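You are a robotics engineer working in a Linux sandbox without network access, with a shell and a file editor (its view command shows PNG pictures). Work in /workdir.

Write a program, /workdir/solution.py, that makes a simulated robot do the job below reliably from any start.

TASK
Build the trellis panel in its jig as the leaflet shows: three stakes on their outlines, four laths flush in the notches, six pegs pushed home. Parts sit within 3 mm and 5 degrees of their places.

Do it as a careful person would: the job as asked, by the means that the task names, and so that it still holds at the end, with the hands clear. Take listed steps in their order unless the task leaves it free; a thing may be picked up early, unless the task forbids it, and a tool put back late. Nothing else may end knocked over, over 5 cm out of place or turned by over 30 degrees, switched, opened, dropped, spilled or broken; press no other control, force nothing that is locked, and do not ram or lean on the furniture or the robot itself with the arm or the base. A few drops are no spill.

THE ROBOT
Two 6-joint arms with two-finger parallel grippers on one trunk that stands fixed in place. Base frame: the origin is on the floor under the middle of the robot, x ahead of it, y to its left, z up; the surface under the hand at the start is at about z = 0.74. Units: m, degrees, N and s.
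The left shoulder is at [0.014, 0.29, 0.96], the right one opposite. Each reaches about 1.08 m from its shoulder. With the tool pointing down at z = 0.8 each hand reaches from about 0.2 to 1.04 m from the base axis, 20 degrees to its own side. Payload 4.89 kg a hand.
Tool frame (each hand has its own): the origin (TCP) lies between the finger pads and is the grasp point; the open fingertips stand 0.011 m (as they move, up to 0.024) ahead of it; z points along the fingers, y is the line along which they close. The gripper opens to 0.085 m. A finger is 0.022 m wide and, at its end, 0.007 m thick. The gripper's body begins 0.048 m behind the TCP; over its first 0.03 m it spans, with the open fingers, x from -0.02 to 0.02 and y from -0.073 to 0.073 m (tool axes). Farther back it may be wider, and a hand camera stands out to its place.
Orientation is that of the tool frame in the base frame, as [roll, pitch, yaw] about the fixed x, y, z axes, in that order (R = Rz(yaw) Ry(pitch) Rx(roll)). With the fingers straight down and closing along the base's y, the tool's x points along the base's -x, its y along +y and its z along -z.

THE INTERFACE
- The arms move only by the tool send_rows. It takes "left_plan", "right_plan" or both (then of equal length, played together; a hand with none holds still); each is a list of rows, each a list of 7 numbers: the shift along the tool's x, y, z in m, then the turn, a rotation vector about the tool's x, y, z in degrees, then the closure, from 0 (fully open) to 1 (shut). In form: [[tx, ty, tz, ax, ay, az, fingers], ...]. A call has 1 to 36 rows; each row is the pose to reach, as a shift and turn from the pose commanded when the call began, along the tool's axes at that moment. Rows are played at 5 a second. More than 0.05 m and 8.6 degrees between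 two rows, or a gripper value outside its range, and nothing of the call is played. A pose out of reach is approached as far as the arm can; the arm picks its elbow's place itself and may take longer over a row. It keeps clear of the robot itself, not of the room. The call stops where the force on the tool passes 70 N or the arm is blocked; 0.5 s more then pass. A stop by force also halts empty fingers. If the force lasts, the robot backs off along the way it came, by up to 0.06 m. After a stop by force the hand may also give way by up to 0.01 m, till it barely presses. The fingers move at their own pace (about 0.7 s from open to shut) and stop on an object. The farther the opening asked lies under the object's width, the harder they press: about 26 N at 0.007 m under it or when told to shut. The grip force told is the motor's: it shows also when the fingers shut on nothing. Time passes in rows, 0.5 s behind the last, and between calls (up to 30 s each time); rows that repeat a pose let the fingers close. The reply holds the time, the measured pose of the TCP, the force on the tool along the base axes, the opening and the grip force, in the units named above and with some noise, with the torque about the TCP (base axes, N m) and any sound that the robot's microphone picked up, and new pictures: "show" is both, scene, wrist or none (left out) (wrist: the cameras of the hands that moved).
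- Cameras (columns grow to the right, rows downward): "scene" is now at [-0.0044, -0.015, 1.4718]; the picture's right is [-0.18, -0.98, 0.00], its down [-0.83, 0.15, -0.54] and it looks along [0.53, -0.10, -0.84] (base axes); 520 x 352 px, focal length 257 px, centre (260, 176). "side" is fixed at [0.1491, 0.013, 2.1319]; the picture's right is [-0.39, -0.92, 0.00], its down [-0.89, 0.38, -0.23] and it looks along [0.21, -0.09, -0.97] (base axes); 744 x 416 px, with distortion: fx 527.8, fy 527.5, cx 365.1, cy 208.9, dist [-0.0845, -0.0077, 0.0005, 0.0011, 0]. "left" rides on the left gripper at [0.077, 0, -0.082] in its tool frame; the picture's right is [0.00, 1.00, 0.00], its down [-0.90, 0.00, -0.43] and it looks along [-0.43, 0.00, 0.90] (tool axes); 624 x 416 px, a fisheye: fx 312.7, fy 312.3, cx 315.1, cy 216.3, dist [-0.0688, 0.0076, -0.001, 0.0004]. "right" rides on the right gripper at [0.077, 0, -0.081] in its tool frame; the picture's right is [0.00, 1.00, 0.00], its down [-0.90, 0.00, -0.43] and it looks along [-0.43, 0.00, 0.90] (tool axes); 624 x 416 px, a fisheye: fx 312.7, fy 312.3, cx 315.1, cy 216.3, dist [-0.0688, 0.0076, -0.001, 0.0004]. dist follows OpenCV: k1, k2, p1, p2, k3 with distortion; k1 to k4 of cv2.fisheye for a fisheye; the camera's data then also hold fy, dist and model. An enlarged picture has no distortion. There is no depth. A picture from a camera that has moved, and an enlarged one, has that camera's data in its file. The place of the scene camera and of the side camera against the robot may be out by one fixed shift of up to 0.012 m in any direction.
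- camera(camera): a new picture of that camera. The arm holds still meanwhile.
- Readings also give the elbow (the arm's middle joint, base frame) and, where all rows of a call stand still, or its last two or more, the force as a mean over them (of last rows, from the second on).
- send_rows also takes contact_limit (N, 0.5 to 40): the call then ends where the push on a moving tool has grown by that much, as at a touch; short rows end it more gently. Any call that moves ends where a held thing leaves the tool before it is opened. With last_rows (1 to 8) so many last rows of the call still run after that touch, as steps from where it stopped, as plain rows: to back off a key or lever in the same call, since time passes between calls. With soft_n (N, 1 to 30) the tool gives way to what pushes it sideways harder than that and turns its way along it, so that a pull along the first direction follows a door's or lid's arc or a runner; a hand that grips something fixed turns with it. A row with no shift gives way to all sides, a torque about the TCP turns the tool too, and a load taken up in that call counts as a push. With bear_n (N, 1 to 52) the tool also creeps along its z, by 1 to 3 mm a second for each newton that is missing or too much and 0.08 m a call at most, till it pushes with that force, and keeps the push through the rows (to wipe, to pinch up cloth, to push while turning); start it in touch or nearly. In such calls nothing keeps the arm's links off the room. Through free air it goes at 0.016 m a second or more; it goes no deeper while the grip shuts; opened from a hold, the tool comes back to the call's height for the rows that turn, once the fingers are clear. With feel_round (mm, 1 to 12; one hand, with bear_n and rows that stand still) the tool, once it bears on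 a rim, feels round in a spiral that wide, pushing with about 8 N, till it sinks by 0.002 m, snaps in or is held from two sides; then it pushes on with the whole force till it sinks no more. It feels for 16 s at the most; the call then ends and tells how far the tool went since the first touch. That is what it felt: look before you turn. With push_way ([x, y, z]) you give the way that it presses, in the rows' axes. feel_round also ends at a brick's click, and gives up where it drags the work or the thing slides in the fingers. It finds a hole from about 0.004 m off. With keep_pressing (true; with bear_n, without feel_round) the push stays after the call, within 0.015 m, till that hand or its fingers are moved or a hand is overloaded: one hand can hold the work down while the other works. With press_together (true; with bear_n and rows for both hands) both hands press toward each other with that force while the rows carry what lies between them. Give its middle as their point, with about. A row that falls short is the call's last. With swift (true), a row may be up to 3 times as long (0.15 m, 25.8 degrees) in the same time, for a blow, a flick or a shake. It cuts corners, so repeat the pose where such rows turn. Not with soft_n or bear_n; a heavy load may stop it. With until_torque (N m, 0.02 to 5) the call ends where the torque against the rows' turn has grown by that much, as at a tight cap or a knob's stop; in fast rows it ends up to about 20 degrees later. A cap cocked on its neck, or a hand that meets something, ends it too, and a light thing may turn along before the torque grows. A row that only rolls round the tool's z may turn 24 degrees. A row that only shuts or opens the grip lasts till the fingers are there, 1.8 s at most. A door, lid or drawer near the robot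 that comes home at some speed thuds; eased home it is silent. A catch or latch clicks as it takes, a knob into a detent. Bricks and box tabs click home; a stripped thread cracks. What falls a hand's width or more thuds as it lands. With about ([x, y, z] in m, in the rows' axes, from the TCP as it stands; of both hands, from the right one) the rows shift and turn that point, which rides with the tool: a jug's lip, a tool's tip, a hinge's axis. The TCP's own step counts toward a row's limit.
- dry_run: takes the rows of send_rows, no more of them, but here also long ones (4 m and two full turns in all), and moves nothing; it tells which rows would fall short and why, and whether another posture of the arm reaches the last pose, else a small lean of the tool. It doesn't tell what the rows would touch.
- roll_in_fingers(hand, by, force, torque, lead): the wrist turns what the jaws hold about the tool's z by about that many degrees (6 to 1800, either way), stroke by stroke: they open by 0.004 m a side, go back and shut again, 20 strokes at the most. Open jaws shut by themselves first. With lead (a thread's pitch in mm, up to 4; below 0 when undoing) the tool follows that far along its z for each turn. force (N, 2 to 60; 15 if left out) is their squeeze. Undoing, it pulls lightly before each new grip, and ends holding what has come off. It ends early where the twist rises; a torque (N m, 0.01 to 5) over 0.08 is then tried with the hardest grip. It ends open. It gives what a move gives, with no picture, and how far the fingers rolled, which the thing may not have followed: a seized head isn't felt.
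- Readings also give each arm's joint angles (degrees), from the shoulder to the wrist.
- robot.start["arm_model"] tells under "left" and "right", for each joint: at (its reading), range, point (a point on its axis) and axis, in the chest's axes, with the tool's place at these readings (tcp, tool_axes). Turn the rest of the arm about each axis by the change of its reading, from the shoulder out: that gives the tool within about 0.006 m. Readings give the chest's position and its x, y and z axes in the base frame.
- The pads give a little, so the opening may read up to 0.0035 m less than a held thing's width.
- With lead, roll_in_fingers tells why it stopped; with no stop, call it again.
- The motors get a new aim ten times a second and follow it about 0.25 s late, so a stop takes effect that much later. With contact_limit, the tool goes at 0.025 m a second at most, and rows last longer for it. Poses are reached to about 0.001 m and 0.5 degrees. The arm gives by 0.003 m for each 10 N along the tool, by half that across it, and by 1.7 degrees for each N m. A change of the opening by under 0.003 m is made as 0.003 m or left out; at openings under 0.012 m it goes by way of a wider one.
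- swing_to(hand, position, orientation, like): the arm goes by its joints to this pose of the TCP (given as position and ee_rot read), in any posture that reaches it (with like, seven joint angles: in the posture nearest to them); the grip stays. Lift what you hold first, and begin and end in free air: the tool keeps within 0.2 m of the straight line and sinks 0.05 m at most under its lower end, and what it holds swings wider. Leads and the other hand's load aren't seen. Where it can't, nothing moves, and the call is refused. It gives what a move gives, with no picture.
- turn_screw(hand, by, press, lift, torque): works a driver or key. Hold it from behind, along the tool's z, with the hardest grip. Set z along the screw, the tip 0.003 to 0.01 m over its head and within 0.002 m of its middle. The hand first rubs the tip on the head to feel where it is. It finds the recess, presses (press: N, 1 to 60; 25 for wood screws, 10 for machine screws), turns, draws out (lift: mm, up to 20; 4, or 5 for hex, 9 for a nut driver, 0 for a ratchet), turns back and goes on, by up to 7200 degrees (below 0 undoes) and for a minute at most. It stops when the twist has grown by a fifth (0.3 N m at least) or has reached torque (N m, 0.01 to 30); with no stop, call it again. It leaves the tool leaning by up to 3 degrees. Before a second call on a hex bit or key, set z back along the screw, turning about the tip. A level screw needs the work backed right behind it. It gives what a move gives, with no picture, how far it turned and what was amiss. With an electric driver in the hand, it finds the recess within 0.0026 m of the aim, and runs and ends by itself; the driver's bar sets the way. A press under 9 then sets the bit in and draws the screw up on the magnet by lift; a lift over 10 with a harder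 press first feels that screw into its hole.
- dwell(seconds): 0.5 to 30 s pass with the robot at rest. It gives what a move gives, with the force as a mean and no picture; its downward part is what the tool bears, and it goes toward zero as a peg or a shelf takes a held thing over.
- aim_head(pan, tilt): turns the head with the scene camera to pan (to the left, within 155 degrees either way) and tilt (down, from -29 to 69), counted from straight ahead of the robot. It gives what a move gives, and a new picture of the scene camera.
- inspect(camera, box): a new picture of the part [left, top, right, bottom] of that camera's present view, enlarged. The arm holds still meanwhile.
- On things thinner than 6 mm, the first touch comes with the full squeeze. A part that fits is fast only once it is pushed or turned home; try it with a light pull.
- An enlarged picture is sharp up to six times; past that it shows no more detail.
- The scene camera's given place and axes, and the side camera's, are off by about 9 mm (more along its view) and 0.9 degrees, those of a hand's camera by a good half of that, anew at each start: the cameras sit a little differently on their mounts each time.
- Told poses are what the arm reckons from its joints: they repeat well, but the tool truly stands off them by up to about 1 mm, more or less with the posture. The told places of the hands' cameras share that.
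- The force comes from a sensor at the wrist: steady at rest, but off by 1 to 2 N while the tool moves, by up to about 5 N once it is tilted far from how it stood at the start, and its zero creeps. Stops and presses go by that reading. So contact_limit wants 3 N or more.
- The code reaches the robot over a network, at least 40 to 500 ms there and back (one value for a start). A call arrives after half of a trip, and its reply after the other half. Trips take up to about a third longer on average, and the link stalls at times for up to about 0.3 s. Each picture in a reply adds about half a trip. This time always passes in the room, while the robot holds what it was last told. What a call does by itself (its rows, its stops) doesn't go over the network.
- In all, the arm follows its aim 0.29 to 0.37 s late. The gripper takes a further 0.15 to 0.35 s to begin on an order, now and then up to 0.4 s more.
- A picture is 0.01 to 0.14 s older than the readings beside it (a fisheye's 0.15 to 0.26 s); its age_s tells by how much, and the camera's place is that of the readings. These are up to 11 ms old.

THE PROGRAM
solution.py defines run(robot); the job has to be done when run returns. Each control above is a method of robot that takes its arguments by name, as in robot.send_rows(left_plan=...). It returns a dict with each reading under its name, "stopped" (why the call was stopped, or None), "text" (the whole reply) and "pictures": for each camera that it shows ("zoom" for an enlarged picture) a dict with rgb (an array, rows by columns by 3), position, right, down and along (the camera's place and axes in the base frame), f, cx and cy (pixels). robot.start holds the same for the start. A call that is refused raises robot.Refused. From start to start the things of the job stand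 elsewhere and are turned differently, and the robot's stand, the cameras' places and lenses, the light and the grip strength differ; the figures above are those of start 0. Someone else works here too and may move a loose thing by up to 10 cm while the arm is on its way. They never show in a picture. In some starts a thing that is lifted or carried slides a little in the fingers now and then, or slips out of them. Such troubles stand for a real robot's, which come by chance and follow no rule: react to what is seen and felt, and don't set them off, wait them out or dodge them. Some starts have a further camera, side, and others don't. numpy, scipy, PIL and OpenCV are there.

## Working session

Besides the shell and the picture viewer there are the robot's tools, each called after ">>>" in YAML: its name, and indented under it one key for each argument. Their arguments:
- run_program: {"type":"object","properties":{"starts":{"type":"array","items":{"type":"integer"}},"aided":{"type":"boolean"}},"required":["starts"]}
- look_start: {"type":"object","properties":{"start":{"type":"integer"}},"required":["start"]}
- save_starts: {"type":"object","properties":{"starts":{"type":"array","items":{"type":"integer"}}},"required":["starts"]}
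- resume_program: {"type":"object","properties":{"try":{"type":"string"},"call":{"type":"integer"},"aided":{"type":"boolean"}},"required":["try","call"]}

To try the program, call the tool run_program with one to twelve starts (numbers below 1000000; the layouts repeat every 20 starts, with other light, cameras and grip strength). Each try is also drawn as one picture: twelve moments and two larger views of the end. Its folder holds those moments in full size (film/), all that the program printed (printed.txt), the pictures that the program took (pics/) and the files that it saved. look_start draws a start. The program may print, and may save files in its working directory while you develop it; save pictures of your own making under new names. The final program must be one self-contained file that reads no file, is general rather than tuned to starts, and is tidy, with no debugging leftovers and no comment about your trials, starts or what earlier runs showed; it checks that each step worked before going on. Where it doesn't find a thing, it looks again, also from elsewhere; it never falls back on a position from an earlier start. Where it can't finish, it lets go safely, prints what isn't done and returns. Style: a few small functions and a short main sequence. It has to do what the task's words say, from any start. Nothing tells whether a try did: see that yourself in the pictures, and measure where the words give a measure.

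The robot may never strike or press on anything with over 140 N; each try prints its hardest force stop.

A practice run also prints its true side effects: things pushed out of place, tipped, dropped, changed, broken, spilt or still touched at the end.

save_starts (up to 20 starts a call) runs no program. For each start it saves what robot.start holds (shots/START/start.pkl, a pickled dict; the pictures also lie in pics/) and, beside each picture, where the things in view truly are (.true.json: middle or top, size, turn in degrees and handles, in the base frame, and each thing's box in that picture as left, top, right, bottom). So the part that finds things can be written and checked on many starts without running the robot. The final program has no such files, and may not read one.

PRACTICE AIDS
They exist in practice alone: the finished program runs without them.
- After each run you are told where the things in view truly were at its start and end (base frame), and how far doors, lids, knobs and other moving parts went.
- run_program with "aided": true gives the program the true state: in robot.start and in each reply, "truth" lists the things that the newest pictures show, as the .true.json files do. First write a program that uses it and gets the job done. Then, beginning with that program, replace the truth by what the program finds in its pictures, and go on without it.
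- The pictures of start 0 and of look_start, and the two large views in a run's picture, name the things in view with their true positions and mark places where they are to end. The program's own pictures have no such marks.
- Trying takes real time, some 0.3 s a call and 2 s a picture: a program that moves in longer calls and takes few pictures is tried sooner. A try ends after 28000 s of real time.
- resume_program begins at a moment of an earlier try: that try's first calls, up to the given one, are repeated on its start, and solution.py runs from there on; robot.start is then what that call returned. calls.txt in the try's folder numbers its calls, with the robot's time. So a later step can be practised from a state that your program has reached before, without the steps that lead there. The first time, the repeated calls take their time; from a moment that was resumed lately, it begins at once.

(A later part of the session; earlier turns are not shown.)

```bash
cd /workdir && cat mk.sh && wc -l src/*.py && cat src/a_geom.py src/b_view.py
```

```text
cd /workdir; cat src/[a-g]_*.py src/${1:-dev.py} > solution.py; python -m py_compile solution.py
   90 src/a_geom.py
  241 src/b_view.py
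  288 src/c_parts.py
  117 src/d_hand.py
   34 src/dev.py
   50 src/dev2.py
  214 src/e_cell.py
  108 src/f_plan.py
  259 src/g_job.py
 1401 total
"""Builds the trellis panel in its jig: three stakes, two drilled laths, two long laths, six pegs.

Poses are 4x4 matrices in the base frame, lengths are metres and angles degrees.
A hand's frame has its origin at the TCP, z up the fingers, y along their closing
line and x away from the hand's camera. A stake's or lath's frame is at its middle,
with x along it (toward a stake's point) and z up; a peg's is in its head, with -z along its shaft.
The jig's frame is at the middle of its plate's top, with x toward the stakes' points.
"""
import contextlib
import copy
import functools
import itertools
from collections import namedtuple

import cv2
import numpy as np
from numpy.linalg import inv, norm
from scipy.ndimage import gaussian_filter, gaussian_filter1d, map_coordinates
from scipy.optimize import least_squares
from scipy.spatial import ConvexHull
from scipy.spatial.transform import Rotation

TABLE = 0.74
PLATE = 0.012
WIDE = 0.0853
ROWS = (-0.06, 0.0, 0.06)
NOTCHES = (-0.15, -0.075, 0.0, 0.075)
DRILLED = (-0.15, 0.075)
TOOL_AXES = np.diag([-1.0, 1.0, -1.0, 1.0])


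class Failed(Exception):
    """A step could not be done."""


# ---------------------------------------------------------------- geometry

def pose(x=0.0, y=0.0, z=0.0, yaw=0.0, pitch=0.0, roll=0.0):
    return frame(Rotation.from_euler("xyz", [roll, pitch, yaw], degrees=True).as_matrix(), (x, y, z))


def frame(axes, origin):
    result = np.eye(4)
    result[:3, :3], result[:3, 3] = axes, origin
    return result


def nudge(step):
    """The pose made of a shift and a rotation vector in radians."""
    return frame(Rotation.from_rotvec(step[3:6]).as_matrix(), step[:3])


def offset(start, end):
    """The shift and the rotation vector from one pose to another, in the first one's axes."""
    step = inv(start) @ end
    return step[:3, 3], Rotation.from_matrix(step[:3, :3]).as_rotvec(degrees=True)


def apply(place, points):
    return np.asarray(points, float) @ place[:3, :3].T + place[:3, 3]


def heading(place):
    return np.degrees(np.arctan2(-place[0, 1], place[1, 1]))


def wrap(angle):
    return (angle + 180) % 360 - 180


def unit(vectors):
    return vectors / (norm(vectors, axis=-1, keepdims=True) + 1e-12)


def lattice(xs, ys, zs):
    return np.stack(np.meshgrid(xs, ys, zs, indexing="ij"), -1).astype(float)


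def circle(radius, z=0.0, count=20):
    turn = np.linspace(0, 2 * np.pi, count, endpoint=False)
    return np.c_[radius * np.cos(turn), radius * np.sin(turn), np.full(count, z)]


def highest(score):
    return np.unravel_index(score.argmax(), score.shape)


def ramp(value, low, high):
    return np.clip((value - low) / (high - low), 0, 1).astype(np.float32)


# ---------------------------------------------------------------- pictures

def told_place(picture):
    axes = np.column_stack([picture["right"], picture["down"], picture["along"]])
    return frame(Rotation.from_matrix(axes).as_matrix(), picture["position"])


class View:
    """A hand camera's picture, with its warmth, greenness and brightness measured against the mat's colour."""

    def __init__(self, picture, hand_pose, opening, mount, mat_colour):
        self.picture, self.hand_pose, self.opening = picture, hand_pose, opening
        self.camera = hand_pose @ mount
        self.rgb = picture["rgb"].astype(np.float32)
        red, green, blue = np.moveaxis(np.log((self.rgb + 6) / (np.float32(mat_colour) + 6)), -1, 0)
        self.warmth, self.greenness, self.brightness = 2 * red - green - blue, 2 * green - red - blue, red
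        self.mat = ramp(-abs(self.warmth), -0.36, -0.2) * ramp(-self.greenness, -0.36, -0.2)

    def project(self, points, camera=None):
        camera = self.camera if camera is None else camera
        lens = self.picture
        ray = (np.asarray(points) - camera[:3, 3]) @ camera[:3, :3]
        if lens.get("model") == "fisheye":
            aside = np.hypot(ray[..., 0], ray[..., 1]) + 1e-12
            angle = np.arctan2(aside, ray[..., 2])
            scale = angle * np.polyval([*lens["dist"][::-1], 1], angle ** 2) / aside
        else:
            scale = 1 / np.maximum(ray[..., 2], 1e-6)
        return ray[..., :2] * scale[..., None] * (lens["f"], lens.get("fy", lens["f"])) + (lens["cx"], lens["cy"])

    def sample(self, image, points):
        """The values of a one-channel image at these points in space; zero outside it."""
        pixels = np.moveaxis(self.project(points), -1, 0)
        return map_coordinates(image, pixels[::-1], order=1, output=np.float32)

    def shows(self, points):
        """Whether these points are in the picture and not behind the hand's own fingers."""
        pixels = self.project(points)
        size = np.array(self.rgb.shape[1::-1])
        inside = np.all((pixels > 5) & (pixels < size - 6), -1)
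        if self.picture.get("model") == "fisheye":
            inside &= norm(pixels - size / 2, axis=-1) < 0.47 * size[0]
        to_hand = inv(self.hand_pose)
        eye = apply(to_hand, self.camera[:3, 3])
        flat = flatten(apply(to_hand, points), eye)
        for solid in finger_solids(self.opening):
            inside &= ~within(ConvexHull(flatten(solid, eye)), flat)
        return inside


def flatten(points, eye):
    """Central projection from the eye onto a level plane below it."""
    return (points[..., :2] - eye[:2]) / np.maximum(eye[2] - points[..., 2:], 1e-3)


def within(hull, flat):
    return np.all(flat @ hull.equations[:, :2].T + hull.equations[:, 2] < 0, -1)


def overhead(view, image, cell, height):
    """The image as a map of a level plane round the camera, and the map's points."""
    span = np.arange(-1.3 * (view.camera[2, 3] - TABLE), 1.3 * (view.camera[2, 3] - TABLE), cell)
    points = lattice(view.camera[0, 3] + span, view.camera[1, 3] + span, [height])[:, :, 0]
    return view.sample(image, points), points


def mean_of(region):
    return np.float32(region / region.sum())


def fingertip(opening):
    """How far the fingertips stand ahead of the TCP."""
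    return 0.024 - (opening - 0.015) ** 2 / 0.38


def finger_solids(opening):
    """Corner points of the two pads, their linkages and the palm."""
    tip, half = -fingertip(opening), opening / 2
    solids = [lattice((-0.02, 0.02), (-0.07, 0.07), (0.044, 0.07))]
    for side in (-1, 1):
        solids.append(lattice((-0.012, 0.012), side * (half + np.array([0, 0.009])), (tip - 0.001, tip + 0.04)))
        solids.append(np.vstack([lattice((-0.015, 0.015), side * (half + np.array([0, 0.03])), (tip + 0.034,)),
                                 lattice((-0.02, 0.02), side * np.array([0.005, 0.075]), (0.05,))]))
    return [solid.reshape(-1, 3) for solid in solids]


def crosswise(view, points, along):
    """The pixels of points on a contour, and the directions from its left to its right there."""
    pixels = view.project(points)
    tangent = unit(view.project(points + 1e-4 * along) - pixels)
    return pixels, tangent[:, ::-1] * (-1, 1)


def profiles(image, pixels, across, steps):
    """The image's values across a contour, averaged a little along it."""
    track = pixels[:, None] + steps[:, None] * across[:, None]
    tangent = across[:, None, ::-1] * (1, -1)
    return np.mean([map_coordinates(image, np.moveaxis(track + k * tangent, -1, 0)[::-1], order=1) for k in (-1, 0, 1)], 0)


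def nearest_peak(strength, clear, steps, reach):
    """Where each profile has its nearest strong peak, and whether it has one."""
    clear &= (abs(steps) <= reach) & (strength >= np.roll(strength, 1, 1)) & (strength >= np.roll(strength, -1, 1))
    rows = np.arange(len(strength))
    best = np.argmax(clear * np.sqrt(abs(strength)) / (1 + (steps / reach) ** 2), 1)
    before, peak, after = (strength[rows, best + k] for k in (-1, 0, 1))
    shift = steps[best] + 0.25 * np.clip((before - after) / (2 * (before - 2 * peak + after) - 1e-9), -1, 1)
    return shift[:, None], clear[rows, best]


def find_lines(view, points, along, reach):
    """Searches across a contour for a thin dark line. Gives the pixels found, the way searched and the hits."""
    pixels, across = crosswise(view, points, along)
    steps = np.arange(-reach - 4, reach + 4.01, 0.25)
    profile = profiles(view.brightness, pixels, across, steps)
    sides = np.array([np.roll(profile, 12, 1), np.roll(profile, -12, 1)])
    clear = (sides.min(0) - profile > 0.05) & (np.ptp(sides, axis=0) < 0.3) & (sides.min(0) > 0.15)
    shift, hits = nearest_peak(gaussian_filter1d(profile, 3, order=2), clear, steps, reach)
    return pixels + shift * across, across, hits


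def find_edges(view, points, along, reach, contrast):
    """Like find_lines, for an edge where the contrast image falls; it lies where the two colours mix evenly."""
    pixels, across = crosswise(view, points, along)
    steps = np.arange(-reach - 4, reach + 4.01, 0.25)
    fall = -12 * gaussian_filter1d(profiles(contrast, pixels, across, steps), 3.5, order=1)
    shift, hits = nearest_peak(fall, fall > 0.08, steps, reach)
    pixels = pixels + shift * across
    for half in (2.5, 2.0):
        steps = np.linspace(-half, half, 12)
        colours = np.dstack([profiles(view.rgb[..., channel], pixels, across, steps) for channel in range(3)])
        colours -= colours[:, -1:]
        share = (colours * colours[:, :1]).sum(-1) / ((colours[:, :1] ** 2).sum(-1) + 1e-6)
        pixels = pixels + (np.clip(share, 0, 1).mean(1, keepdims=True) - 0.5) * 2.2 * half * across
    return pixels, across, hits


# ---------------------------------------------------------------- the jig

def jig_height(points):
    """The height of the bare jig, or of the table beside it, at points in the jig's frame."""
    u, v = points[..., 0], abs(points[..., 1])
    stops = abs(abs(u) - 0.19) < 0.009
    guides = ((abs(u - 0.12) < 0.009) | (abs(u + 0.114) < 0.009)) & (abs((v + 0.03) % 0.06 - 0.03) > 0.0105)
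    plate = np.where((abs(u) < 0.204) & (v < 0.087), 0.0, -PLATE)
    return np.where((stops | guides) & (v < 0.082), 0.008, plate)


def jig_outlines():
    """Points on the three printed outlines, and the lines' directions there."""
    lines = []
    for v in ROWS:
        lines.append(((-0.1783, v - 0.007), (-0.1783, v + 0.007), 10))
        for side in (-0.01, 0.01):
            lines += [((-0.172, v + side), (-0.135, v + side), 6), ((-0.095, v + side), (0.1, v + side), 20),
                      ((0.1442, v + 0.9 * side), (0.1683, v + 0.3 * side), 10)]
    points = np.vstack([np.linspace((*a, 0), (*b, 0), count) for a, b, count in lines])
    along = np.vstack([np.tile(unit(np.subtract((*b, 0), (*a, 0))), (count, 1)) for a, b, count in lines])
    return points, along


def spot_jig(view):
    """The jig's rough pose from its colours, and how well they match."""
    ground = lattice(np.arange(0.2, 1.1, 0.004), np.arange(-0.7, 0.7, 0.004), [TABLE + PLATE])[:, :, 0]
    image = np.dstack([view.sample(view.rgb[..., channel], ground) for channel in range(3)])
    patch = lattice(*[np.arange(-0.24, 0.24, 0.004)] * 2, [0])[:, :, 0]
    colours = np.float32([(70, 100, 140), (210, 210, 210), (80, 130, 90)])
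    results = []
    for yaw in range(50, 131, 2):
        local = apply(pose(yaw=-yaw), patch)
        rows, columns = np.nonzero((abs(local[..., 0]) < 0.216) & (abs(local[..., 1]) < 0.099))
        local = local[rows.min():rows.max() + 1, columns.min():columns.max() + 1]
        match = cv2.matchTemplate(image, colours[np.sign(jig_height(local)).astype(int) + 1], cv2.TM_CCOEFF_NORMED)
        corner = ground[highest(match)]
        results.append((pose(*corner - patch[rows.min(), columns.min()], yaw), match.max()))
    return max(results, key=lambda result: result[1])


def align_outlines(view, jig):
    """Shifts a rough pose of the jig to where most of its outlines fall on dark lines."""
    dark_lines = cv2.morphologyEx(view.brightness, cv2.MORPH_BLACKHAT, np.ones((7, 7), np.uint8))
    dark_lines = cv2.GaussianBlur(ramp(dark_lines, 0.05, 0.25), (0, 0), 1)
    points = jig_outlines()[0][::2]
    shifts = lattice(np.arange(-0.021, 0.022, 0.003), np.arange(-0.018, 0.0181, 0.001),
                     np.arange(-0.018, 0.019, 0.006)).reshape(-1, 1, 3)
    results = []
    for yaw in (-1.5, -0.75, 0, 0.75, 1.5):
        match = view.sample(dark_lines, apply(jig @ pose(yaw=yaw), points + shifts)).mean(1)
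        results.append((jig @ pose(yaw=yaw) @ pose(*shifts[match.argmax(), 0]), match.max()))
    return max(results, key=lambda result: result[1])


def calibrate(views, mount):
    """Finds the camera's true mount and the jig's pose together, from the outlines in several views."""
    points, along = jig_outlines()
    rough = spot_jig(views[0])[0]
    first = max((align_outlines(views[0], rough @ pose(yaw=yaw)) for yaw in (0, 180)), key=lambda found: found[1])[0]
    step, edges = np.zeros(12), {}

    def errors(step):
        places = apply(first @ nudge(step[:6]), points)
        gaps = [((view.project(places, view.hand_pose @ mount @ nudge(step[6:])) - found) * across).sum(1)[good]
                for view, (found, across, good) in edges.items()]
        return np.concatenate([*gaps, 1e4 * step[3:5], 100 * step[6:9], 50 * step[9:]])

    for new, reach in [([view], 5) for view in views] + [(views, 4), (views, 2)]:
        for view in new:
            view.camera = view.hand_pose @ mount @ nudge(step[6:])
            jig = first @ nudge(step[:6])
            jig = jig if view in edges else align_outlines(view, jig)[0]
            edges[view] = find_lines(view, apply(jig, points), along @ jig[:3, :3].T, reach)
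        step = least_squares(errors, step, loss="soft_l1" if reach > 4 else "cauchy", f_scale=0.5, x_scale=1e-3, max_nfev=40).x
    quality = np.sum(abs(errors(step)) < 1) / (len(points) * len(views))
    return mount @ nudge(step[6:]), first @ nudge(step[:6]), quality


def mat_colour(view, jig):
    """The colour of the mat round the jig."""
    ground = lattice(np.arange(-0.3, 0.3, 0.01), (-0.11, -0.1, 0.1, 0.11, 0.12), [-PLATE]).reshape(-1, 3)
    ground = apply(jig, np.vstack([ground, lattice((-0.25, -0.23, 0.23, 0.25), np.arange(-0.1, 0.1, 0.01), [-PLATE]).reshape(-1, 3)]))
    colours = np.column_stack([view.sample(view.rgb[..., channel], ground[view.shows(ground)]) for channel in range(3)])
    blueness = colours[:, 2] / (colours[:, 0] + 10)
    return np.median(colours[blueness >= np.median(blueness)], 0)


def spot_leaflet(view, jig):
    """The middle of the foot of the leaflet that stands behind the jig, with x pointing back."""
    paper = ramp(view.warmth, 0.2, 0.4) * ramp(view.brightness, 0.05, 0.3)
    image, points = overhead(view, paper, 0.004, TABLE)
    image[~view.shows(points)] = 0.5
    image[jig_height(0.9 * apply(inv(jig), points)) >= 0] = 0
    behind = (points[..., 0] > jig[0, 3] + 0.08) & (abs(points[..., 1] - jig[1, 3]) < 0.25)
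    patch = lattice(*[0.004 * np.arange(-64, 65)] * 2, [0])[:, :, 0]
    results = []
    for yaw in range(-30, 31, 2):
        back, aside, _ = np.moveaxis(apply(pose(yaw=-yaw), patch), -1, 0)
        face = (abs(back - 0.012) < 0.012) & (abs(aside) < 0.21)
        score = behind * cv2.filter2D(image, -1, mean_of(face) - mean_of(~face & (abs(back) < 0.024) & (abs(aside) < 0.25)))
        results.append((pose(*points[highest(score)], yaw), score.max()))
    return max(results, key=lambda result: result[1])[0]
```

```bash
cd /workdir && cat src/c_parts.py src/d_hand.py
```

```text
# ---------------------------------------------------------------- the parts

ON_BENCH = (0.01, 0.01, 0.0002, 0.1, 0.1, 5)


def block(start, end, bottom=-0.008, top=0.008):
    """Corner points of a length of stick; its edges are chamfered, except where it is cut."""
    low, high = 0.001 * (bottom < 0), 0.0025 * (top > 0)
    return np.array([(x, side * (0.01 - inset), z) for x in (start, end) for side in (-1, 1)
                     for inset, z in ((low, bottom), (0, bottom + low), (0, top - high), (high, top))])


def between(places, length):
    """The stretches of a stick that notches at these places leave whole."""
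    cuts = [-length / 2, *(place + side * 0.0104 for place in places for side in (-1, 1)), length / 2]
    return list(zip(cuts[::2], cuts[1::2]))


class Part:
    """A kind of part. Its shape is a list of convex pieces."""

    def __init__(self, name, pieces, roll=0):
        self.name, self.pieces, self.roll = name, pieces, roll
        self.corners = np.vstack(pieces)
        self.extent = self.corners.max(0)

    def marks(self, eye):
        """Points on edges that show within the silhouette, and the edges' directions."""
        return np.empty((0, 3)), np.empty((0, 3))

    def shows_at(self, view, place):
        """Whether each stretch of the part's top would fall on the part's colour."""
        length, width, height = self.extent - (0.003, 0.003, 0.002)
        top = lattice(np.linspace(-length, length, 40), np.linspace(-width, width, 5), [height])
        likeness = view.sample(self.likeness(view), apply(place, top))
        return all(stretch.mean() > 0.7 for stretch in np.array_split(likeness, int(length / 0.013) + 1))


class Stick(Part):
    """A stake or lath."""

    width, depth, viewing_distance, twists = 0.02, 0.008, 0.27, (0,)
    play_in_hand = (0.005, 0.001, 0.001, 0.1, 1, 0.5)

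    @property
    def half(self):
        return self.extent[0]

    def contrast(self, view):
        return view.warmth

    def rolled(self, roll):
        """The kind that stands for this one when it is rolled about its length."""
        kind = copy.copy(self)
        rise = -self.depth - apply(pose(roll=roll), self.corners)[:, 2].min()
        Part.__init__(kind, self.name, [apply(pose(z=rise, roll=roll), piece) for piece in self.pieces], roll)
        return kind

    def spot(self, view, weight):
        """Rough poses of what may be such sticks, with scores."""
        image, points = overhead(view, self.likeness(view), 0.003, TABLE + 0.014)
        image *= weight(view, points)
        count = int(self.half / 0.003) + 9
        patch = lattice(*[0.003 * np.arange(-count, count + 1)] * 2, [0])[:, :, 0]
        yaws, scores = np.arange(0, 180, 2.5), []
        for yaw in yaws:
            along, across, _ = np.moveaxis(abs(apply(pose(yaw=-yaw), patch)), -1, 0)
            body, ends = along < self.half, abs(along - self.half - 0.013) < 0.009
            kernel = (mean_of(body & (across < 0.008)) - 0.7 * mean_of(body & (abs(across - 0.02) < 0.004))
                      - 0.4 * mean_of(ends & (across < 0.008)))
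            scores.append(cv2.filter2D(image, -1, kernel))
        best, turn = np.max(scores, 0), yaws[np.argmax(scores, 0)]
        return [(pose(*points[cell][:2], TABLE + 0.008, turn[cell]), best[cell]) for cell in peaks(best, 0.6, 11)]

    def middle_line(self, views, rough):
        """The pose near a rough one whose two halves stand out best, in all views, from what lies beside them."""
        halves, section = [], (np.arange(-0.021, 0.021, 0.0015), np.arange(0, 0.04, 0.0015))
        for side in (-1, 1):
            space, ridge = apply(rough, lattice(side * self.half * np.linspace(0.3, 0.9, 12), *section)), 0
            for view in views:
                across = unit(np.cross(space - view.camera[:3, 3], rough[:3, 0]))
                values = [view.sample(self.contrast(view), space + k * across) for k in (-0.005, 0.005, -0.016, 0.016)]
                ridge += ramp(np.minimum(*values[:2]) - np.maximum(*values[2:]), 0, 0.3).mean(0)
            halves.append(space.mean(0)[highest(gaussian_filter(ridge, 1.5))])
        x, y, z = unit(halves[1] - halves[0])
        return pose(*np.mean(halves, 0), *np.degrees([np.arctan2(y, x), -np.arcsin(z)]))

    def guesses(self, views, rough):
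        """Kinds with poses to start a fit from and their freedom: flat on the bench, or resting on something."""
        shifts = [pose(x, 0, 0, yaw) for x in (0, -0.012, 0.012) for yaw in (0, 180)]
        for roll in (0, 90, -90, 180):
            yield self.rolled(roll), [rough @ shift for shift in shifts], ON_BENCH
        line = self.middle_line(views, rough)
        for roll in (0, 90, -90, 180, 30, -30, 60, -60, 120, -120, 150, -150):
            yield self.rolled(roll), [line @ shift for shift in shifts], (0.01, 0.01, 0.01, 3, 5, 5)

    def keys(self, points):
        """The groups of contour points that all have to match: the whole, the notches and each end."""
        along = points[:, 0]
        notches = abs(along[:, None] - self.notches).min(1) < 0.0105
        return [abs(along) < 1, notches, along > self.half - self.point, along < 0.001 - self.half]

    def grips(self, place):
        """Poses of the hand that would take the stick where it lies, with their costs."""
        return [(place @ pose(yaw=yaw) @ pose(along, 0, 0.019), 40 * abs(along - self.hold))
                for yaw in (0, 180) for along in self.hold + 0.0075 * np.arange(-8, 6) if along > 0.012 - self.half]


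class Stake(Stick):
    notches, point = NOTCHES, 0.03
    hold, turns, press_points = -0.0375, (0,), (-0.1125, 0.1125)

    def __init__(self):
        blocks = [block(start, min(end, 0.14)) for start, end in between(NOTCHES, 0.36)]
        point = [(x, y, z) for x, half in ((0.1525, 0.0075), (0.18, 0.002)) for y in (-half, half) for z in (-0.008, 0.008)]
        super().__init__("stake", [block(-0.18, 0.14, top=0), np.vstack([block(0.139, 0.14), point]), *blocks])

    def marks(self, eye):
        """The top edges of those walls of the notches that face away from the eye."""
        points = lattice(np.ravel(between(NOTCHES, 0.36))[1:-1], np.linspace(-0.005, 0.005, 6), [0.008]).reshape(-1, 3)
        ways = np.repeat([(0, 1, 0), (0, -1, 0)] * 4, 6, 0)
        shown = (ways[:, 1] * (points[:, 0] - eye[0]) > 0) & (self.roll == 0)
        return points[shown], ways[shown]

    def likeness(self, view):
        return ramp(view.warmth, 0.9, 1.2) * ramp(view.brightness, -0.1, 0.3)


class Lath(Stick):
    notches, point = ROWS, 0.001
    hold, turns, press_points = -0.03, (0, 180), (-0.06, 0.06)

    def __init__(self, name, length):
        blocks = [block(start, end) for start, end in between(ROWS, length)]
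        super().__init__(name, [block(-length / 2, length / 2, bottom=0), *blocks])

    def contrast(self, view):
        return np.minimum(view.warmth, 2.05 - view.warmth)

    def likeness(self, view):
        unstained = ramp(2 * view.greenness - view.warmth, -1.35, -1.15)
        return unstained * ramp(view.warmth, 0.2, 0.4) * ramp(view.brightness, 0, 0.3)


class Peg(Part):
    width, depth, viewing_distance, twists = 0.014, 0.014, 0.17, (0, -40, 40)
    hold, turns, press_points = 0, range(0, 360, 15), (0,)
    play_in_hand = (0.001, 0.001, 0.001, 3, 3, 1)

    def __init__(self):
        head = [circle(0.0068, -0.0062), circle(0.0068, 0.0042), circle(0.0042, 0.0069)]
        shaft = [circle(0.0038, -0.0062), circle(0.0038, -0.018), circle(0.0022, -0.0209)]
        super().__init__("peg", [np.vstack(head), np.vstack(shaft)])

    def contrast(self, view):
        return view.warmth - 0.5 * view.brightness

    def likeness(self, view):
        return ramp(view.warmth, 0.45, 0.75) * ramp(-view.brightness, -0.55, -0.3)

    def spot(self, view, weight):
        image, points = overhead(view, self.likeness(view), 0.0015, TABLE + 0.014)
        image *= weight(view, points)
        radius = norm(lattice(*[0.0015 * np.arange(-14, 15)] * 2, [0])[:, :, 0], axis=-1)
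        score = cv2.filter2D(image, -1, mean_of(radius < 0.0068) - 1.3 * mean_of(abs(radius - 0.017) < 0.004))
        return [(pose(*points[cell]), score[cell]) for cell in peaks(score, 0.55, 9)]

    def guesses(self, views, rough):
        """The head is where all views show a peg's colour. The peg stands on the bench, or points any way."""
        span = np.arange(-0.03, 0.03, 0.0015)
        space = lattice(rough[0, 3] + span, rough[1, 3] + span, TABLE + 0.03 + span)
        solid = np.min([view.sample(self.likeness(view), space) for view in views], 0)
        score = gaussian_filter(solid, 2.5, mode="constant") - 6 * norm((space - rough[:3, 3])[..., :2], axis=-1)
        head = space[highest(score)]
        yield self, [pose(*head[:2], TABLE + 0.021)], ON_BENCH
        leans = [(0, 0), (0, 180), *itertools.product(range(0, 360, 45), (35, 90))]
        yield self, [pose(*head, yaw, pitch) @ pose(z=0.001) for yaw, pitch in leans], (0.01, 0.01, 0.01, 12, 12, 1)

    def keys(self, points):
        return [points[:, 2] > -0.007, points[:, 2] < -0.008]

    def grips(self, place):
        """A peg is taken by its head; where it lies hemmed in, it may be taken any way round."""
        head, axis = place[:3, 3], place[:3, 2]
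        bearing = np.degrees(np.arctan2(axis[1], axis[0]))
        if axis[2] > 0.99:
            stances = [(yaw, pitch, abs(pitch) / 10) for yaw in self.turns for pitch in (0, -20, 20)]
        else:
            stances = itertools.product((bearing, bearing + 180), (0, -15, 15, -30, 45, 58), [0])
        grips = [(pose(*head, yaw, pitch) @ pose(-along, 0, 0.0185), cost + 60 * abs(along))
                 for yaw, pitch, cost in stances for along in (0, -0.0075, 0.0075)]
        if abs(axis[2]) < 0.3:
            stances = itertools.product(range(0, 360, 30), (0, -20, 20), (0, -0.004, 0.004, -0.008, 0.008))
            grips += [(pose(*head - 0.007 * axis, yaw, pitch) @ pose(along, 0, 0.0185), 4 + abs(pitch) / 10 + 200 * abs(along))
                      for yaw, pitch, along in stances]
        return grips


class Hole(Part):
    """The mouth of a hole in a drilled lath, in the frame of the peg that belongs there."""

    def __init__(self):
        super().__init__("hole", [circle(0.0042, -0.006)])

    def contrast(self, view):
        return -view.brightness


STAKE, DRILLED_LATH, LONG_LATH = Stake(), Lath("drilled lath", 0.166), Lath("long lath", 0.21)
PEG, HOLE = Peg(), Hole()


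def contour(part, place, view):
    """Points on the part's silhouette and on its notches' edges, with the part's wood to their left."""
    eye = view.camera[:3, 3]
    pieces = [apply(place, piece) for piece in part.pieces]
    hulls = [ConvexHull(flatten(piece, eye)) for piece in pieces]
    points, along = [], []
    for piece, hull in zip(pieces, hulls):
        ring = piece[hull.vertices]
        for start, end in zip(ring, np.roll(ring, -1, 0)):
            count = int(np.clip(norm(end - start) / 0.0025, 1, 40))
            points += [start + (k + 0.5) / count * (end - start) for k in range(count)]
            along += [unit(end - start)] * count
    points, along = np.array(points), np.array(along)
    beside = flatten(points + 0.0003 * unit(np.cross(along, eye - points)), eye)
    outer = ~np.any([within(hull, beside) for hull in hulls], 0)
    marks, ways = part.marks(apply(inv(place), eye))
    points, along = np.vstack([points[outer], apply(place, marks)]), np.vstack([along[outer], ways @ place[:3, :3].T])
    shown = view.shows(points)
    return points[shown], along[shown]


def fit(part, views, place, freedom, reaches=(8, 4, 2.5)):
    """Moves a guessed pose onto the part's edges, mostly within the given freedom along and about its own axes.

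    Gives the pose, the contour's points in the part's frame and which of them lie on an edge.
    """
    weights, step = 1 / np.r_[freedom[:3], np.radians(freedom[3:])], np.zeros(6)

    def gaps(step):
        return np.concatenate([((view.project(apply(place @ nudge(step), points)) - found) * across).sum(1)
                               for view, points, found, across, _ in edges])

    for reach in reaches:
        edges, current = [], place @ nudge(step)
        for view in views:
            points, along = contour(part, current, view)
            edges.append((view, apply(inv(current), points), *find_edges(view, points, along, reach, part.contrast(view))))
        good = np.concatenate([edge[-1] for edge in edges])

        def errors(step):
            gap = gaps(step)[good] * 5 / reach
            return np.r_[np.sign(gap) * np.sqrt(np.log1p(gap ** 2) * 12 * len(views) / len(good)), weights * step]

        step = least_squares(errors, step, x_scale=1e-3, max_nfev=25).x
    return place @ nudge(step), np.vstack([edge[1] for edge in edges]), good & (abs(gaps(step)) < 1.3)


def peaks(score, least, apart):
    """The cells of a map's local maxima."""
    around = cv2.dilate(score, np.ones((apart, apart), np.uint8))
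    return [tuple(cell) for cell in np.argwhere((score > least) & (score >= around))]


def best_fit(part, views, guesses, freedom, whole=True):
    """The best of the fits from these guesses, and the share of its contour that matches where it matches least."""
    def rated(guess, reaches):
        place, points, hits = fit(part, views, guess, freedom, reaches)
        shares = [hits[group].mean() for group in part.keys(points) if group.any()] if whole else [hits.mean()]
        return place, min(shares), np.mean(shares)

    tried = sorted((rated(guess, (8, 4)) for guess in guesses), key=lambda result: -result[2])
    return max((rated(result[0], (6, 3, 2)) for result in tried[:3]), key=lambda result: result[2])[:2]


def recognise(part, views, rough):
    """How a part lies near a rough pose: its kind, its pose and how well it matches. Plainer answers are preferred."""
    best = part, rough, 0
    for kind, guesses, freedom in part.guesses(views, rough):
        place, match = best_fit(kind, views, guesses, freedom)
        if match > best[2] + 0.1:
            best = kind, place, match
        if best[2] > 0.75:
            break
    return best


# ---------------------------------------------------------------- the arms

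@functools.lru_cache(maxsize=64)
def hand_points(opening):
    """Points on the hand's fingers, body, camera and wrist."""
    boxes = [lattice(xs, (-0.025, 0.025), (0.075, 0.135)).reshape(-1, 3) for xs in ((-0.105, -0.06), (0.03, 0.058))]
    edges = [np.linspace(start, end, int(norm(end - start) / 0.004) + 2)
             for solid in finger_solids(opening) + boxes for start, end in itertools.combinations(solid, 2)]
    return np.vstack([*edges, *(circle(0.045, z) for z in (0.08, 0.12, 0.16, 0.2, 0.25, 0.3))])


def aimed(point, distance, yaw=0.0, pitch=0.0, roll=0.0):
    """The hand's pose from which its camera sees a point from that far, a little above the picture's middle."""
    return pose(*point, yaw, pitch, roll) @ pose(0.077 - 0.2 * distance, 0, 0.98 * distance - 0.082)


class Hand:
    """One arm with its gripper and camera. Its pose is the measured one, its aim the commanded one."""

    def __init__(self, robot, name):
        self.robot, self.name = robot, name
        self.read(robot.start)
        self.closure = 0.0
        self.shoulder = np.add(robot.start["chest position"], robot.start["arm_model"][name]["point"][0])
        self.home = pose(0.42, np.copysign(0.62, self.shoulder[1]), TABLE + 0.34)
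        self.mount = inv(self.pose) @ told_place(robot.start["pictures"][name])
        self.mat_colour = np.full(3, 90.0)
        self.jig = None

    def read(self, reply):
        roll, pitch, yaw = reply[self.name + "_ee_rot"]
        self.pose = self.aim = pose(*reply[self.name + "_position"], yaw, pitch, roll) @ TOOL_AXES
        self.opening, self.reply = reply[self.name + "_width"], reply

    def bearing(self, place):
        """The heading of the arm's upright plane for a pose of the hand."""
        x, y, _ = apply(place, (0, 0, 0.242)) - self.shoulder
        return np.degrees(np.arctan2(y, x) + np.copysign(np.arcsin(0.134 / max(np.hypot(x, y), 0.134)), self.shoulder[1]))

    def margin(self, place):
        """Roughly how far a pose lies within the arm's reach, with the forearm off the trunk and the bench."""
        bearing = self.bearing(place)
        outward, normal = pose(yaw=bearing)[:3, :2].T
        link = unit(np.cross(normal, place[:3, 2]))
        wrist = apply(place, (0, 0, 0.242)) - 0.1 * link
        stretch = np.hypot((wrist - self.shoulder) @ outward, wrist[2] - self.shoulder[2])
        twist = np.degrees(np.arctan2(link @ place[:3, 1], link @ place[:3, 0]))
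        across = -bearing * np.sign(self.shoulder[1])
        return min(0.8 - stretch, 3 * (stretch - 0.16), (160 - abs(twist)) / 200, (53 - across) / 200, wrist[2] - TABLE - 0.11)

    def path(self, start, goal, step):
        """Poses along a straight line; the wrist turns the way that its stops allow."""
        turns = [self.bearing(end) + wrap(heading(end) - self.bearing(end)) for end in (start, goal)]
        leans = [pose(yaw=-turn)[:3, :3] @ end[:3, :3] for turn, end in zip(turns, (start, goal))]
        lean = Rotation.from_matrix(leans[0].T @ leans[1]).as_rotvec()
        shift = goal[:3, 3] - start[:3, 3]
        count = int(max(norm(shift) / step, (abs(turns[1] - turns[0]) + np.degrees(norm(lean))) / 7)) + 1
        return [pose(*start[:3, 3] + share * shift, turns[0] + share * (turns[1] - turns[0]))
                @ frame(leans[0], 0) @ nudge(np.r_[0, 0, 0, share * lean])
                for share in np.arange(1, count + 1) / count]

    def play(self, poses, **options):
        """Goes through the poses. Only a move that feels for contact may be stopped."""
        for first in range(0, len(poses), 24):
            batch = (self.path(self.pose, poses[first], 0.045) + poses[first + 1:first + 24])[:36]
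            rows = [[*map(float, np.concatenate(offset(self.aim @ TOOL_AXES, place @ TOOL_AXES))), self.closure]
                    for place in batch]
            try:
                self.read(self.robot.send_rows(**{self.name + "_plan": rows}, **options))
            except self.robot.Refused as refusal:
                raise Failed(f"the {self.name} arm refused a move: {refusal}") from refusal
            if "contact_limit" in options:
                if self.reply["stopped"]:
                    return
                self.aim = batch[-1]
            elif self.reply["stopped"]:
                raise Failed(self.reply["stopped"].split(";")[0])

    def move(self, goal, step=0.04, rest=0, **options):
        self.play(self.path(self.pose, goal, step) + [goal] * rest, **options)

    def settle(self, goal):
        """Goes to the goal and takes out what error is left."""
        for _ in range(4):
            self.move(goal, 0.02, rest=2)
            shift, turn = map(norm, offset(self.pose, goal))
            if shift < 0.00025 and turn < 0.16:
                break
        if shift > 0.003 or turn > 2:
            raise Failed(f"the {self.name} hand doesn't get to its place")

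    def feel(self, goal, limit=4.0, beyond=0.0, step=0.0015):
        """Creeps down to the goal, or beyond it, till it touches something; gives its height over the goal."""
        self.move(pose(z=-beyond) @ goal, step, contact_limit=limit)
        return self.pose[2, 3] - goal[2, 3]

    def rise(self, height, step=0.01):
        self.move(pose(z=height) @ self.pose, step)

    def set_fingers(self, opening):
        closure = float(np.clip(1 - opening / WIDE, 0, 1))
        if closure != self.closure:
            self.closure = closure
            self.play([self.aim] * 3)

    def holds(self):
        return self.reply[self.name + "_grasp_force"] > 6 and self.opening > 0.004

    def check_grip(self, part):
        if not self.holds():
            raise Failed(f"the {self.name} hand doesn't hold the {part.name}")

    def look(self):
        self.play([self.aim] * 2, show="wrist")
        return View(self.reply["pictures"][self.name], self.pose, self.opening, self.mount, self.mat_colour)
```

```bash
cd /workdir && cat src/e_cell.py
```

```text
# ---------------------------------------------------------------- the workplace

SIGHTS = ((0, 0.27, 0, 15, 0), (0, 0.2, 0, -22, 0), (0.08, 0.17, -30, 0, 15), (0.04, 0.19, -80, -20, 0),
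          (0, 0.2, -90, 10, 0), (-0.08, 0.17, 30, 0, -15), (-0.04, 0.19, 80, -20, 0), (0, 0.2, 90, 25, 0))
NO_LOAD = np.empty((0, 3))
Find = namedtuple("Find", "part place views")
Built = namedtuple("Built", "part seat view_before")


class Cell:
    """The two hands, what stands in their way, and the parts that are built in so far."""

    def __init__(self, robot):
        self.hands = [Hand(robot, "left"), Hand(robot, "right")]
        self.active, self.leaflet = None, pose(x=2)
        self.middle = self.last_seen = np.array([0.5, 0, TABLE])
        self.built, self.failed_grips, self.vain_searches = [], [], 0
        self.overview = self.as_built = None

    @property
    def jig(self):
        return self.hands[0].jig

    def nearest_hand(self, point):
        return self.hands[int(point[1] < 0)]

    def other(self, hand):
        return self.hands[hand is self.hands[0]]

    def trespass(self, place, points):
        """How deep these points at a pose get into the space of the leaflet, the wall or what stands in the corners."""
        back, aside, up = apply(inv(self.leaflet) @ place, points).T
        x, y, _ = (apply(place, points) - self.middle).T
        zones = ([0.23 - abs(aside), 0.28 - up, back + 0.005 - 0.364 * up],
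                 [x - 0.41], [x - 0.22, abs(y) - 0.62, 0.15 - up])
        return max(0, *(np.min(zone, 0).max() for zone in zones))

    def allows(self, hand, place, points):
        return hand.margin(place) > 0 and not self.trespass(place, points)

    def near(self, hand, *places):
        """The first of these poses that is allowed, or else the nearest allowed one at the same height."""
        points = hand_points(WIDE)
        ways = unit((apply(places[0], (0, 0, 0.242)) - hand.shoulder) * (1, 1, 0)), np.array([1, 0, 0])
        shifts = sorted(np.arange(-0.5, 0.3, 0.01), key=abs)
        options = (pose(*shift * way) @ place for shift in shifts for place in places for way in ways)
        return next((option for option in options if self.allows(hand, option, points)), hand.home)

    def travel(self, hand, goal, load=NO_LOAD):
        """Takes the hand up, round the leaflet and down to the goal, with the other hand out of its way."""
        if self.active not in (None, hand):
            self.park()
        self.active = hand
        points = np.vstack([hand_points(hand.opening), load])

        def lifted(place):
            return pose(z=max(TABLE + (0.055 if len(load) else 0.07) - apply(place, points)[:, 2].min(), 0)) @ place

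        def drawn_back(place, gap):
            return pose(*min(-gap - offset(self.leaflet, place)[0][0], 0) * self.leaflet[:3, 0]) @ place

        start, end = lifted(hand.pose), lifted(goal)
        stops = [[start, end]] + [[start, drawn_back(start, gap), drawn_back(end, gap), end] for gap in (0.1, 0.2, 0.3)]
        routes = [[lifted(place) for leg in zip(via, via[1:]) for place in hand.path(*leg, 0.04)] for via in stops]
        if start[2, 3] > hand.pose[2, 3] + 0.002:
            hand.move(start, 0.02)
        hand.play(min(routes, key=lambda route: max(self.trespass(place, points) for place in route) // 0.002))
        if end[2, 3] > goal[2, 3] + 0.001:
            hand.move(goal, 0.02)

    def park(self):
        if self.active:
            self.travel(self.active, self.active.home)
        self.active = None

    def look_from(self, hand, *places):
        self.travel(hand, self.near(hand, *places))
        hand.set_fingers(WIDE)
        return hand.look()

    def look_down(self, point, distance=0.38, yaw=0):
        return self.look_from(self.nearest_hand(point), aimed(point, distance, yaw, 10))

    def get_bearings(self):
        """Finds the jig and the leaflet, and calibrates both hands' cameras on the jig."""
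        for hand in self.hands:
            hand.move(self.near(hand, pose(*hand.pose[:2, 3], TABLE + 0.36)))
            self.travel(hand, hand.home)
        for hand in self.hands:
            if not any(self.find_jig(hand, y) for y in (0, -0.2, 0.2)):
                raise Failed(f"the {hand.name} hand's camera can't make out the jig")

    def find_jig(self, hand, y):
        view = self.look_from(hand, aimed((0.62, y, TABLE), 0.48, 0, 10))
        jig, match = spot_jig(view)
        if match < 0.6:
            return False
        hand.mat_colour, self.middle = mat_colour(view, jig), jig[:3, 3]
        behind = self.look_from(hand, aimed(self.middle + (0.16, 0.04, 0), 0.48, 0, -8))
        self.leaflet = spot_leaflet(behind, jig)
        views = [self.look_from(hand, aimed(self.middle + (-0.02, aside, 0), *sight)) for aside, *sight in SIGHTS]
        mount, jig, quality = calibrate(views, hand.mount)
        if quality > 0.62:
            behind.camera = behind.hand_pose @ mount
            hand.mount, hand.jig, self.leaflet = mount, jig, spot_leaflet(behind, jig)
        note("calibrated", hand.name, jig[:3, 3] * 1000, heading(jig), quality, self.leaflet[:3, 3], heading(self.leaflet))
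        return quality > 0.62

    def on_jig(self, points):
        return np.all(abs(apply(inv(self.jig), points)[..., :2]) < (0.2, 0.08), -1)

    def reaches_jig(self, part, place):
        return self.on_jig(apply(place, part.corners)).any()

    def on_bench(self, place):
        return np.all(abs(place[:2, 3] - self.middle[:2]) < (0.33, 0.62)) and self.trespass(place, [(0, 0, 0)]) < 0.025

    def off_jig(self, view, points):
        """Whether the view's rays through these points pass beside the panel."""
        return ~self.on_jig(points) & ~self.on_jig(points + 0.05 * (view.camera[:3, 3] - points))

    def loose(self, view, points):
        """Where the overview may show a loose part: off the jig, or where it has changed since the last part went in."""
        colour = view.sample(view.warmth, points) - self.as_built.sample(self.as_built.warmth, points)
        light = view.sample(view.brightness, points) - self.as_built.sample(self.as_built.brightness, points)
        return np.max([self.off_jig(view, points), ramp(abs(colour), 0.1, 0.2), ramp(abs(light), 0.5, 0.7)], 0)

    def survey(self):
        self.overview = self.look_down(self.jig[:3, 3])
        self.as_built = self.as_built or self.overview

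    def record(self, part, seat):
        self.built.append(Built(part, seat, self.as_built))
        self.as_built, self.failed_grips, self.vain_searches = None, [], 0

    def forget(self, built):
        self.built = [other for other in self.built if other is not built]
        self.as_built = built.view_before

    def is_built(self, part, place):
        return any(kind is part and same_spot(part, self.jig @ seat, place) for kind, seat, _ in self.built)

    def sightings(self, part):
        """Rough poses of loose parts with their scores, from the jig outward; after a vain search, from other sides."""
        spots = part.spot(self.overview, self.loose)
        yield from sorted(spots, key=lambda spot: norm(spot[0][:2, 3] - self.jig[:2, 3]) - self.reaches_jig(part, spot[0]))
        yaw, distance = ((0, 0.38), (50, 0.3), (-50, 0.3))[self.vain_searches % 3]
        lookouts = self.jig[:3, 3] + lattice((-0.18, 0.06), (-0.36, 0, 0.36), [-PLATE]).reshape(-1, 3)
        for point in sorted(lookouts, key=lambda point: norm(point - self.last_seen)):
            spots = part.spot(self.look_down(point, distance, yaw), (lambda view, points: 1) if yaw else self.off_jig)
            yield from sorted(spots, key=lambda spot: -spot[1])

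    def finds(self, part):
        """The loose parts of a kind, examined one by one. Doubtful sightings are examined if nothing else is found."""
        seen, doubtful, found = [], [], False

        def candidates():
            for rough, score in self.sightings(part):
                if score > 0.84 or (self.reaches_jig(part, rough) and not self.vain_searches):
                    yield rough
                else:
                    doubtful.append((rough, score))
            limit = len(seen) + 12
            doubtful.sort(key=lambda spot: -spot[1])
            yield from (rough for rough, _ in doubtful if not found and len(seen) < limit)

        for rough in candidates():
            known = any(same_spot(part, other, rough) for other in seen) or self.is_built(part, rough)
            if not known and self.on_bench(rough):
                find = self.examine(part, rough)
                seen.append(find.place if find else rough)
                if find:
                    found = True
                    yield find

    def examine(self, part, rough):
        """Looks at a spot from three sides; gives the loose part that is there, if any."""
        point = rough[:3, 3]
        views = [self.look_from(self.nearest_hand(point), *(aimed(point, part.viewing_distance, yaw, pitch)
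                                                            for pitch in (-22, 0, 20))) for yaw in (70, 0, -70)]
        kind, place, match = recognise(part, views, rough)
        note("examined", part.name, rough[:3, 3] * 1000, place[:3, 3] * 1000, heading(place), place[2, :3], kind.roll, match)
        return Find(kind, place, views) if match > 0.45 and not self.is_built(part, place) else None

    def intruder(self, part, seat):
        """A peg that lies on the jig, or stands where the part or the fingers beside it are to go."""
        def in_the_way(place, doubt):
            gap = abs(offset(self.jig @ seat, place)[0]) - part.extent - doubt
            return self.on_jig(place[:3, 3]) or np.all(gap[:2] < (0.022, 0.026))

        finds = (self.examine(PEG, rough) for rough, _ in PEG.spot(self.overview, self.loose) if in_the_way(rough, 0.008))
        return next((find for find in finds if find and in_the_way(find.place, 0)), None)

    def known_floor(self, points):
        """The height of the bench, the jig or the panel under these points."""
        local = apply(inv(self.jig), points)
        height = jig_height(local)
        for part, seat, _ in self.built:
            under = np.all(abs(apply(inv(seat), local)[:, :2]) < part.extent[:2], -1)
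            height[under] = np.maximum(height[under], seat[2, 3] + part.extent[2])
        return TABLE + PLATE + height

    def floor(self, views, points):
        """How high things may stand under these points; beside the jig, only mat that is seen counts as bare."""
        bare = np.any([view.sample(view.mat, points * (1, 1, 0) + (0, 0, TABLE)) > 0.5 for view in views], 0)
        height = self.known_floor(points)
        return np.where((height > TABLE + 0.001) | bare, height, TABLE + 0.028)


def same_spot(part, place, other):
    shift = pose(yaw=-heading(place))[:2, :2] @ (other - place)[:2, 3]
    return np.all(abs(shift) < part.extent[:2] + 0.003)
```

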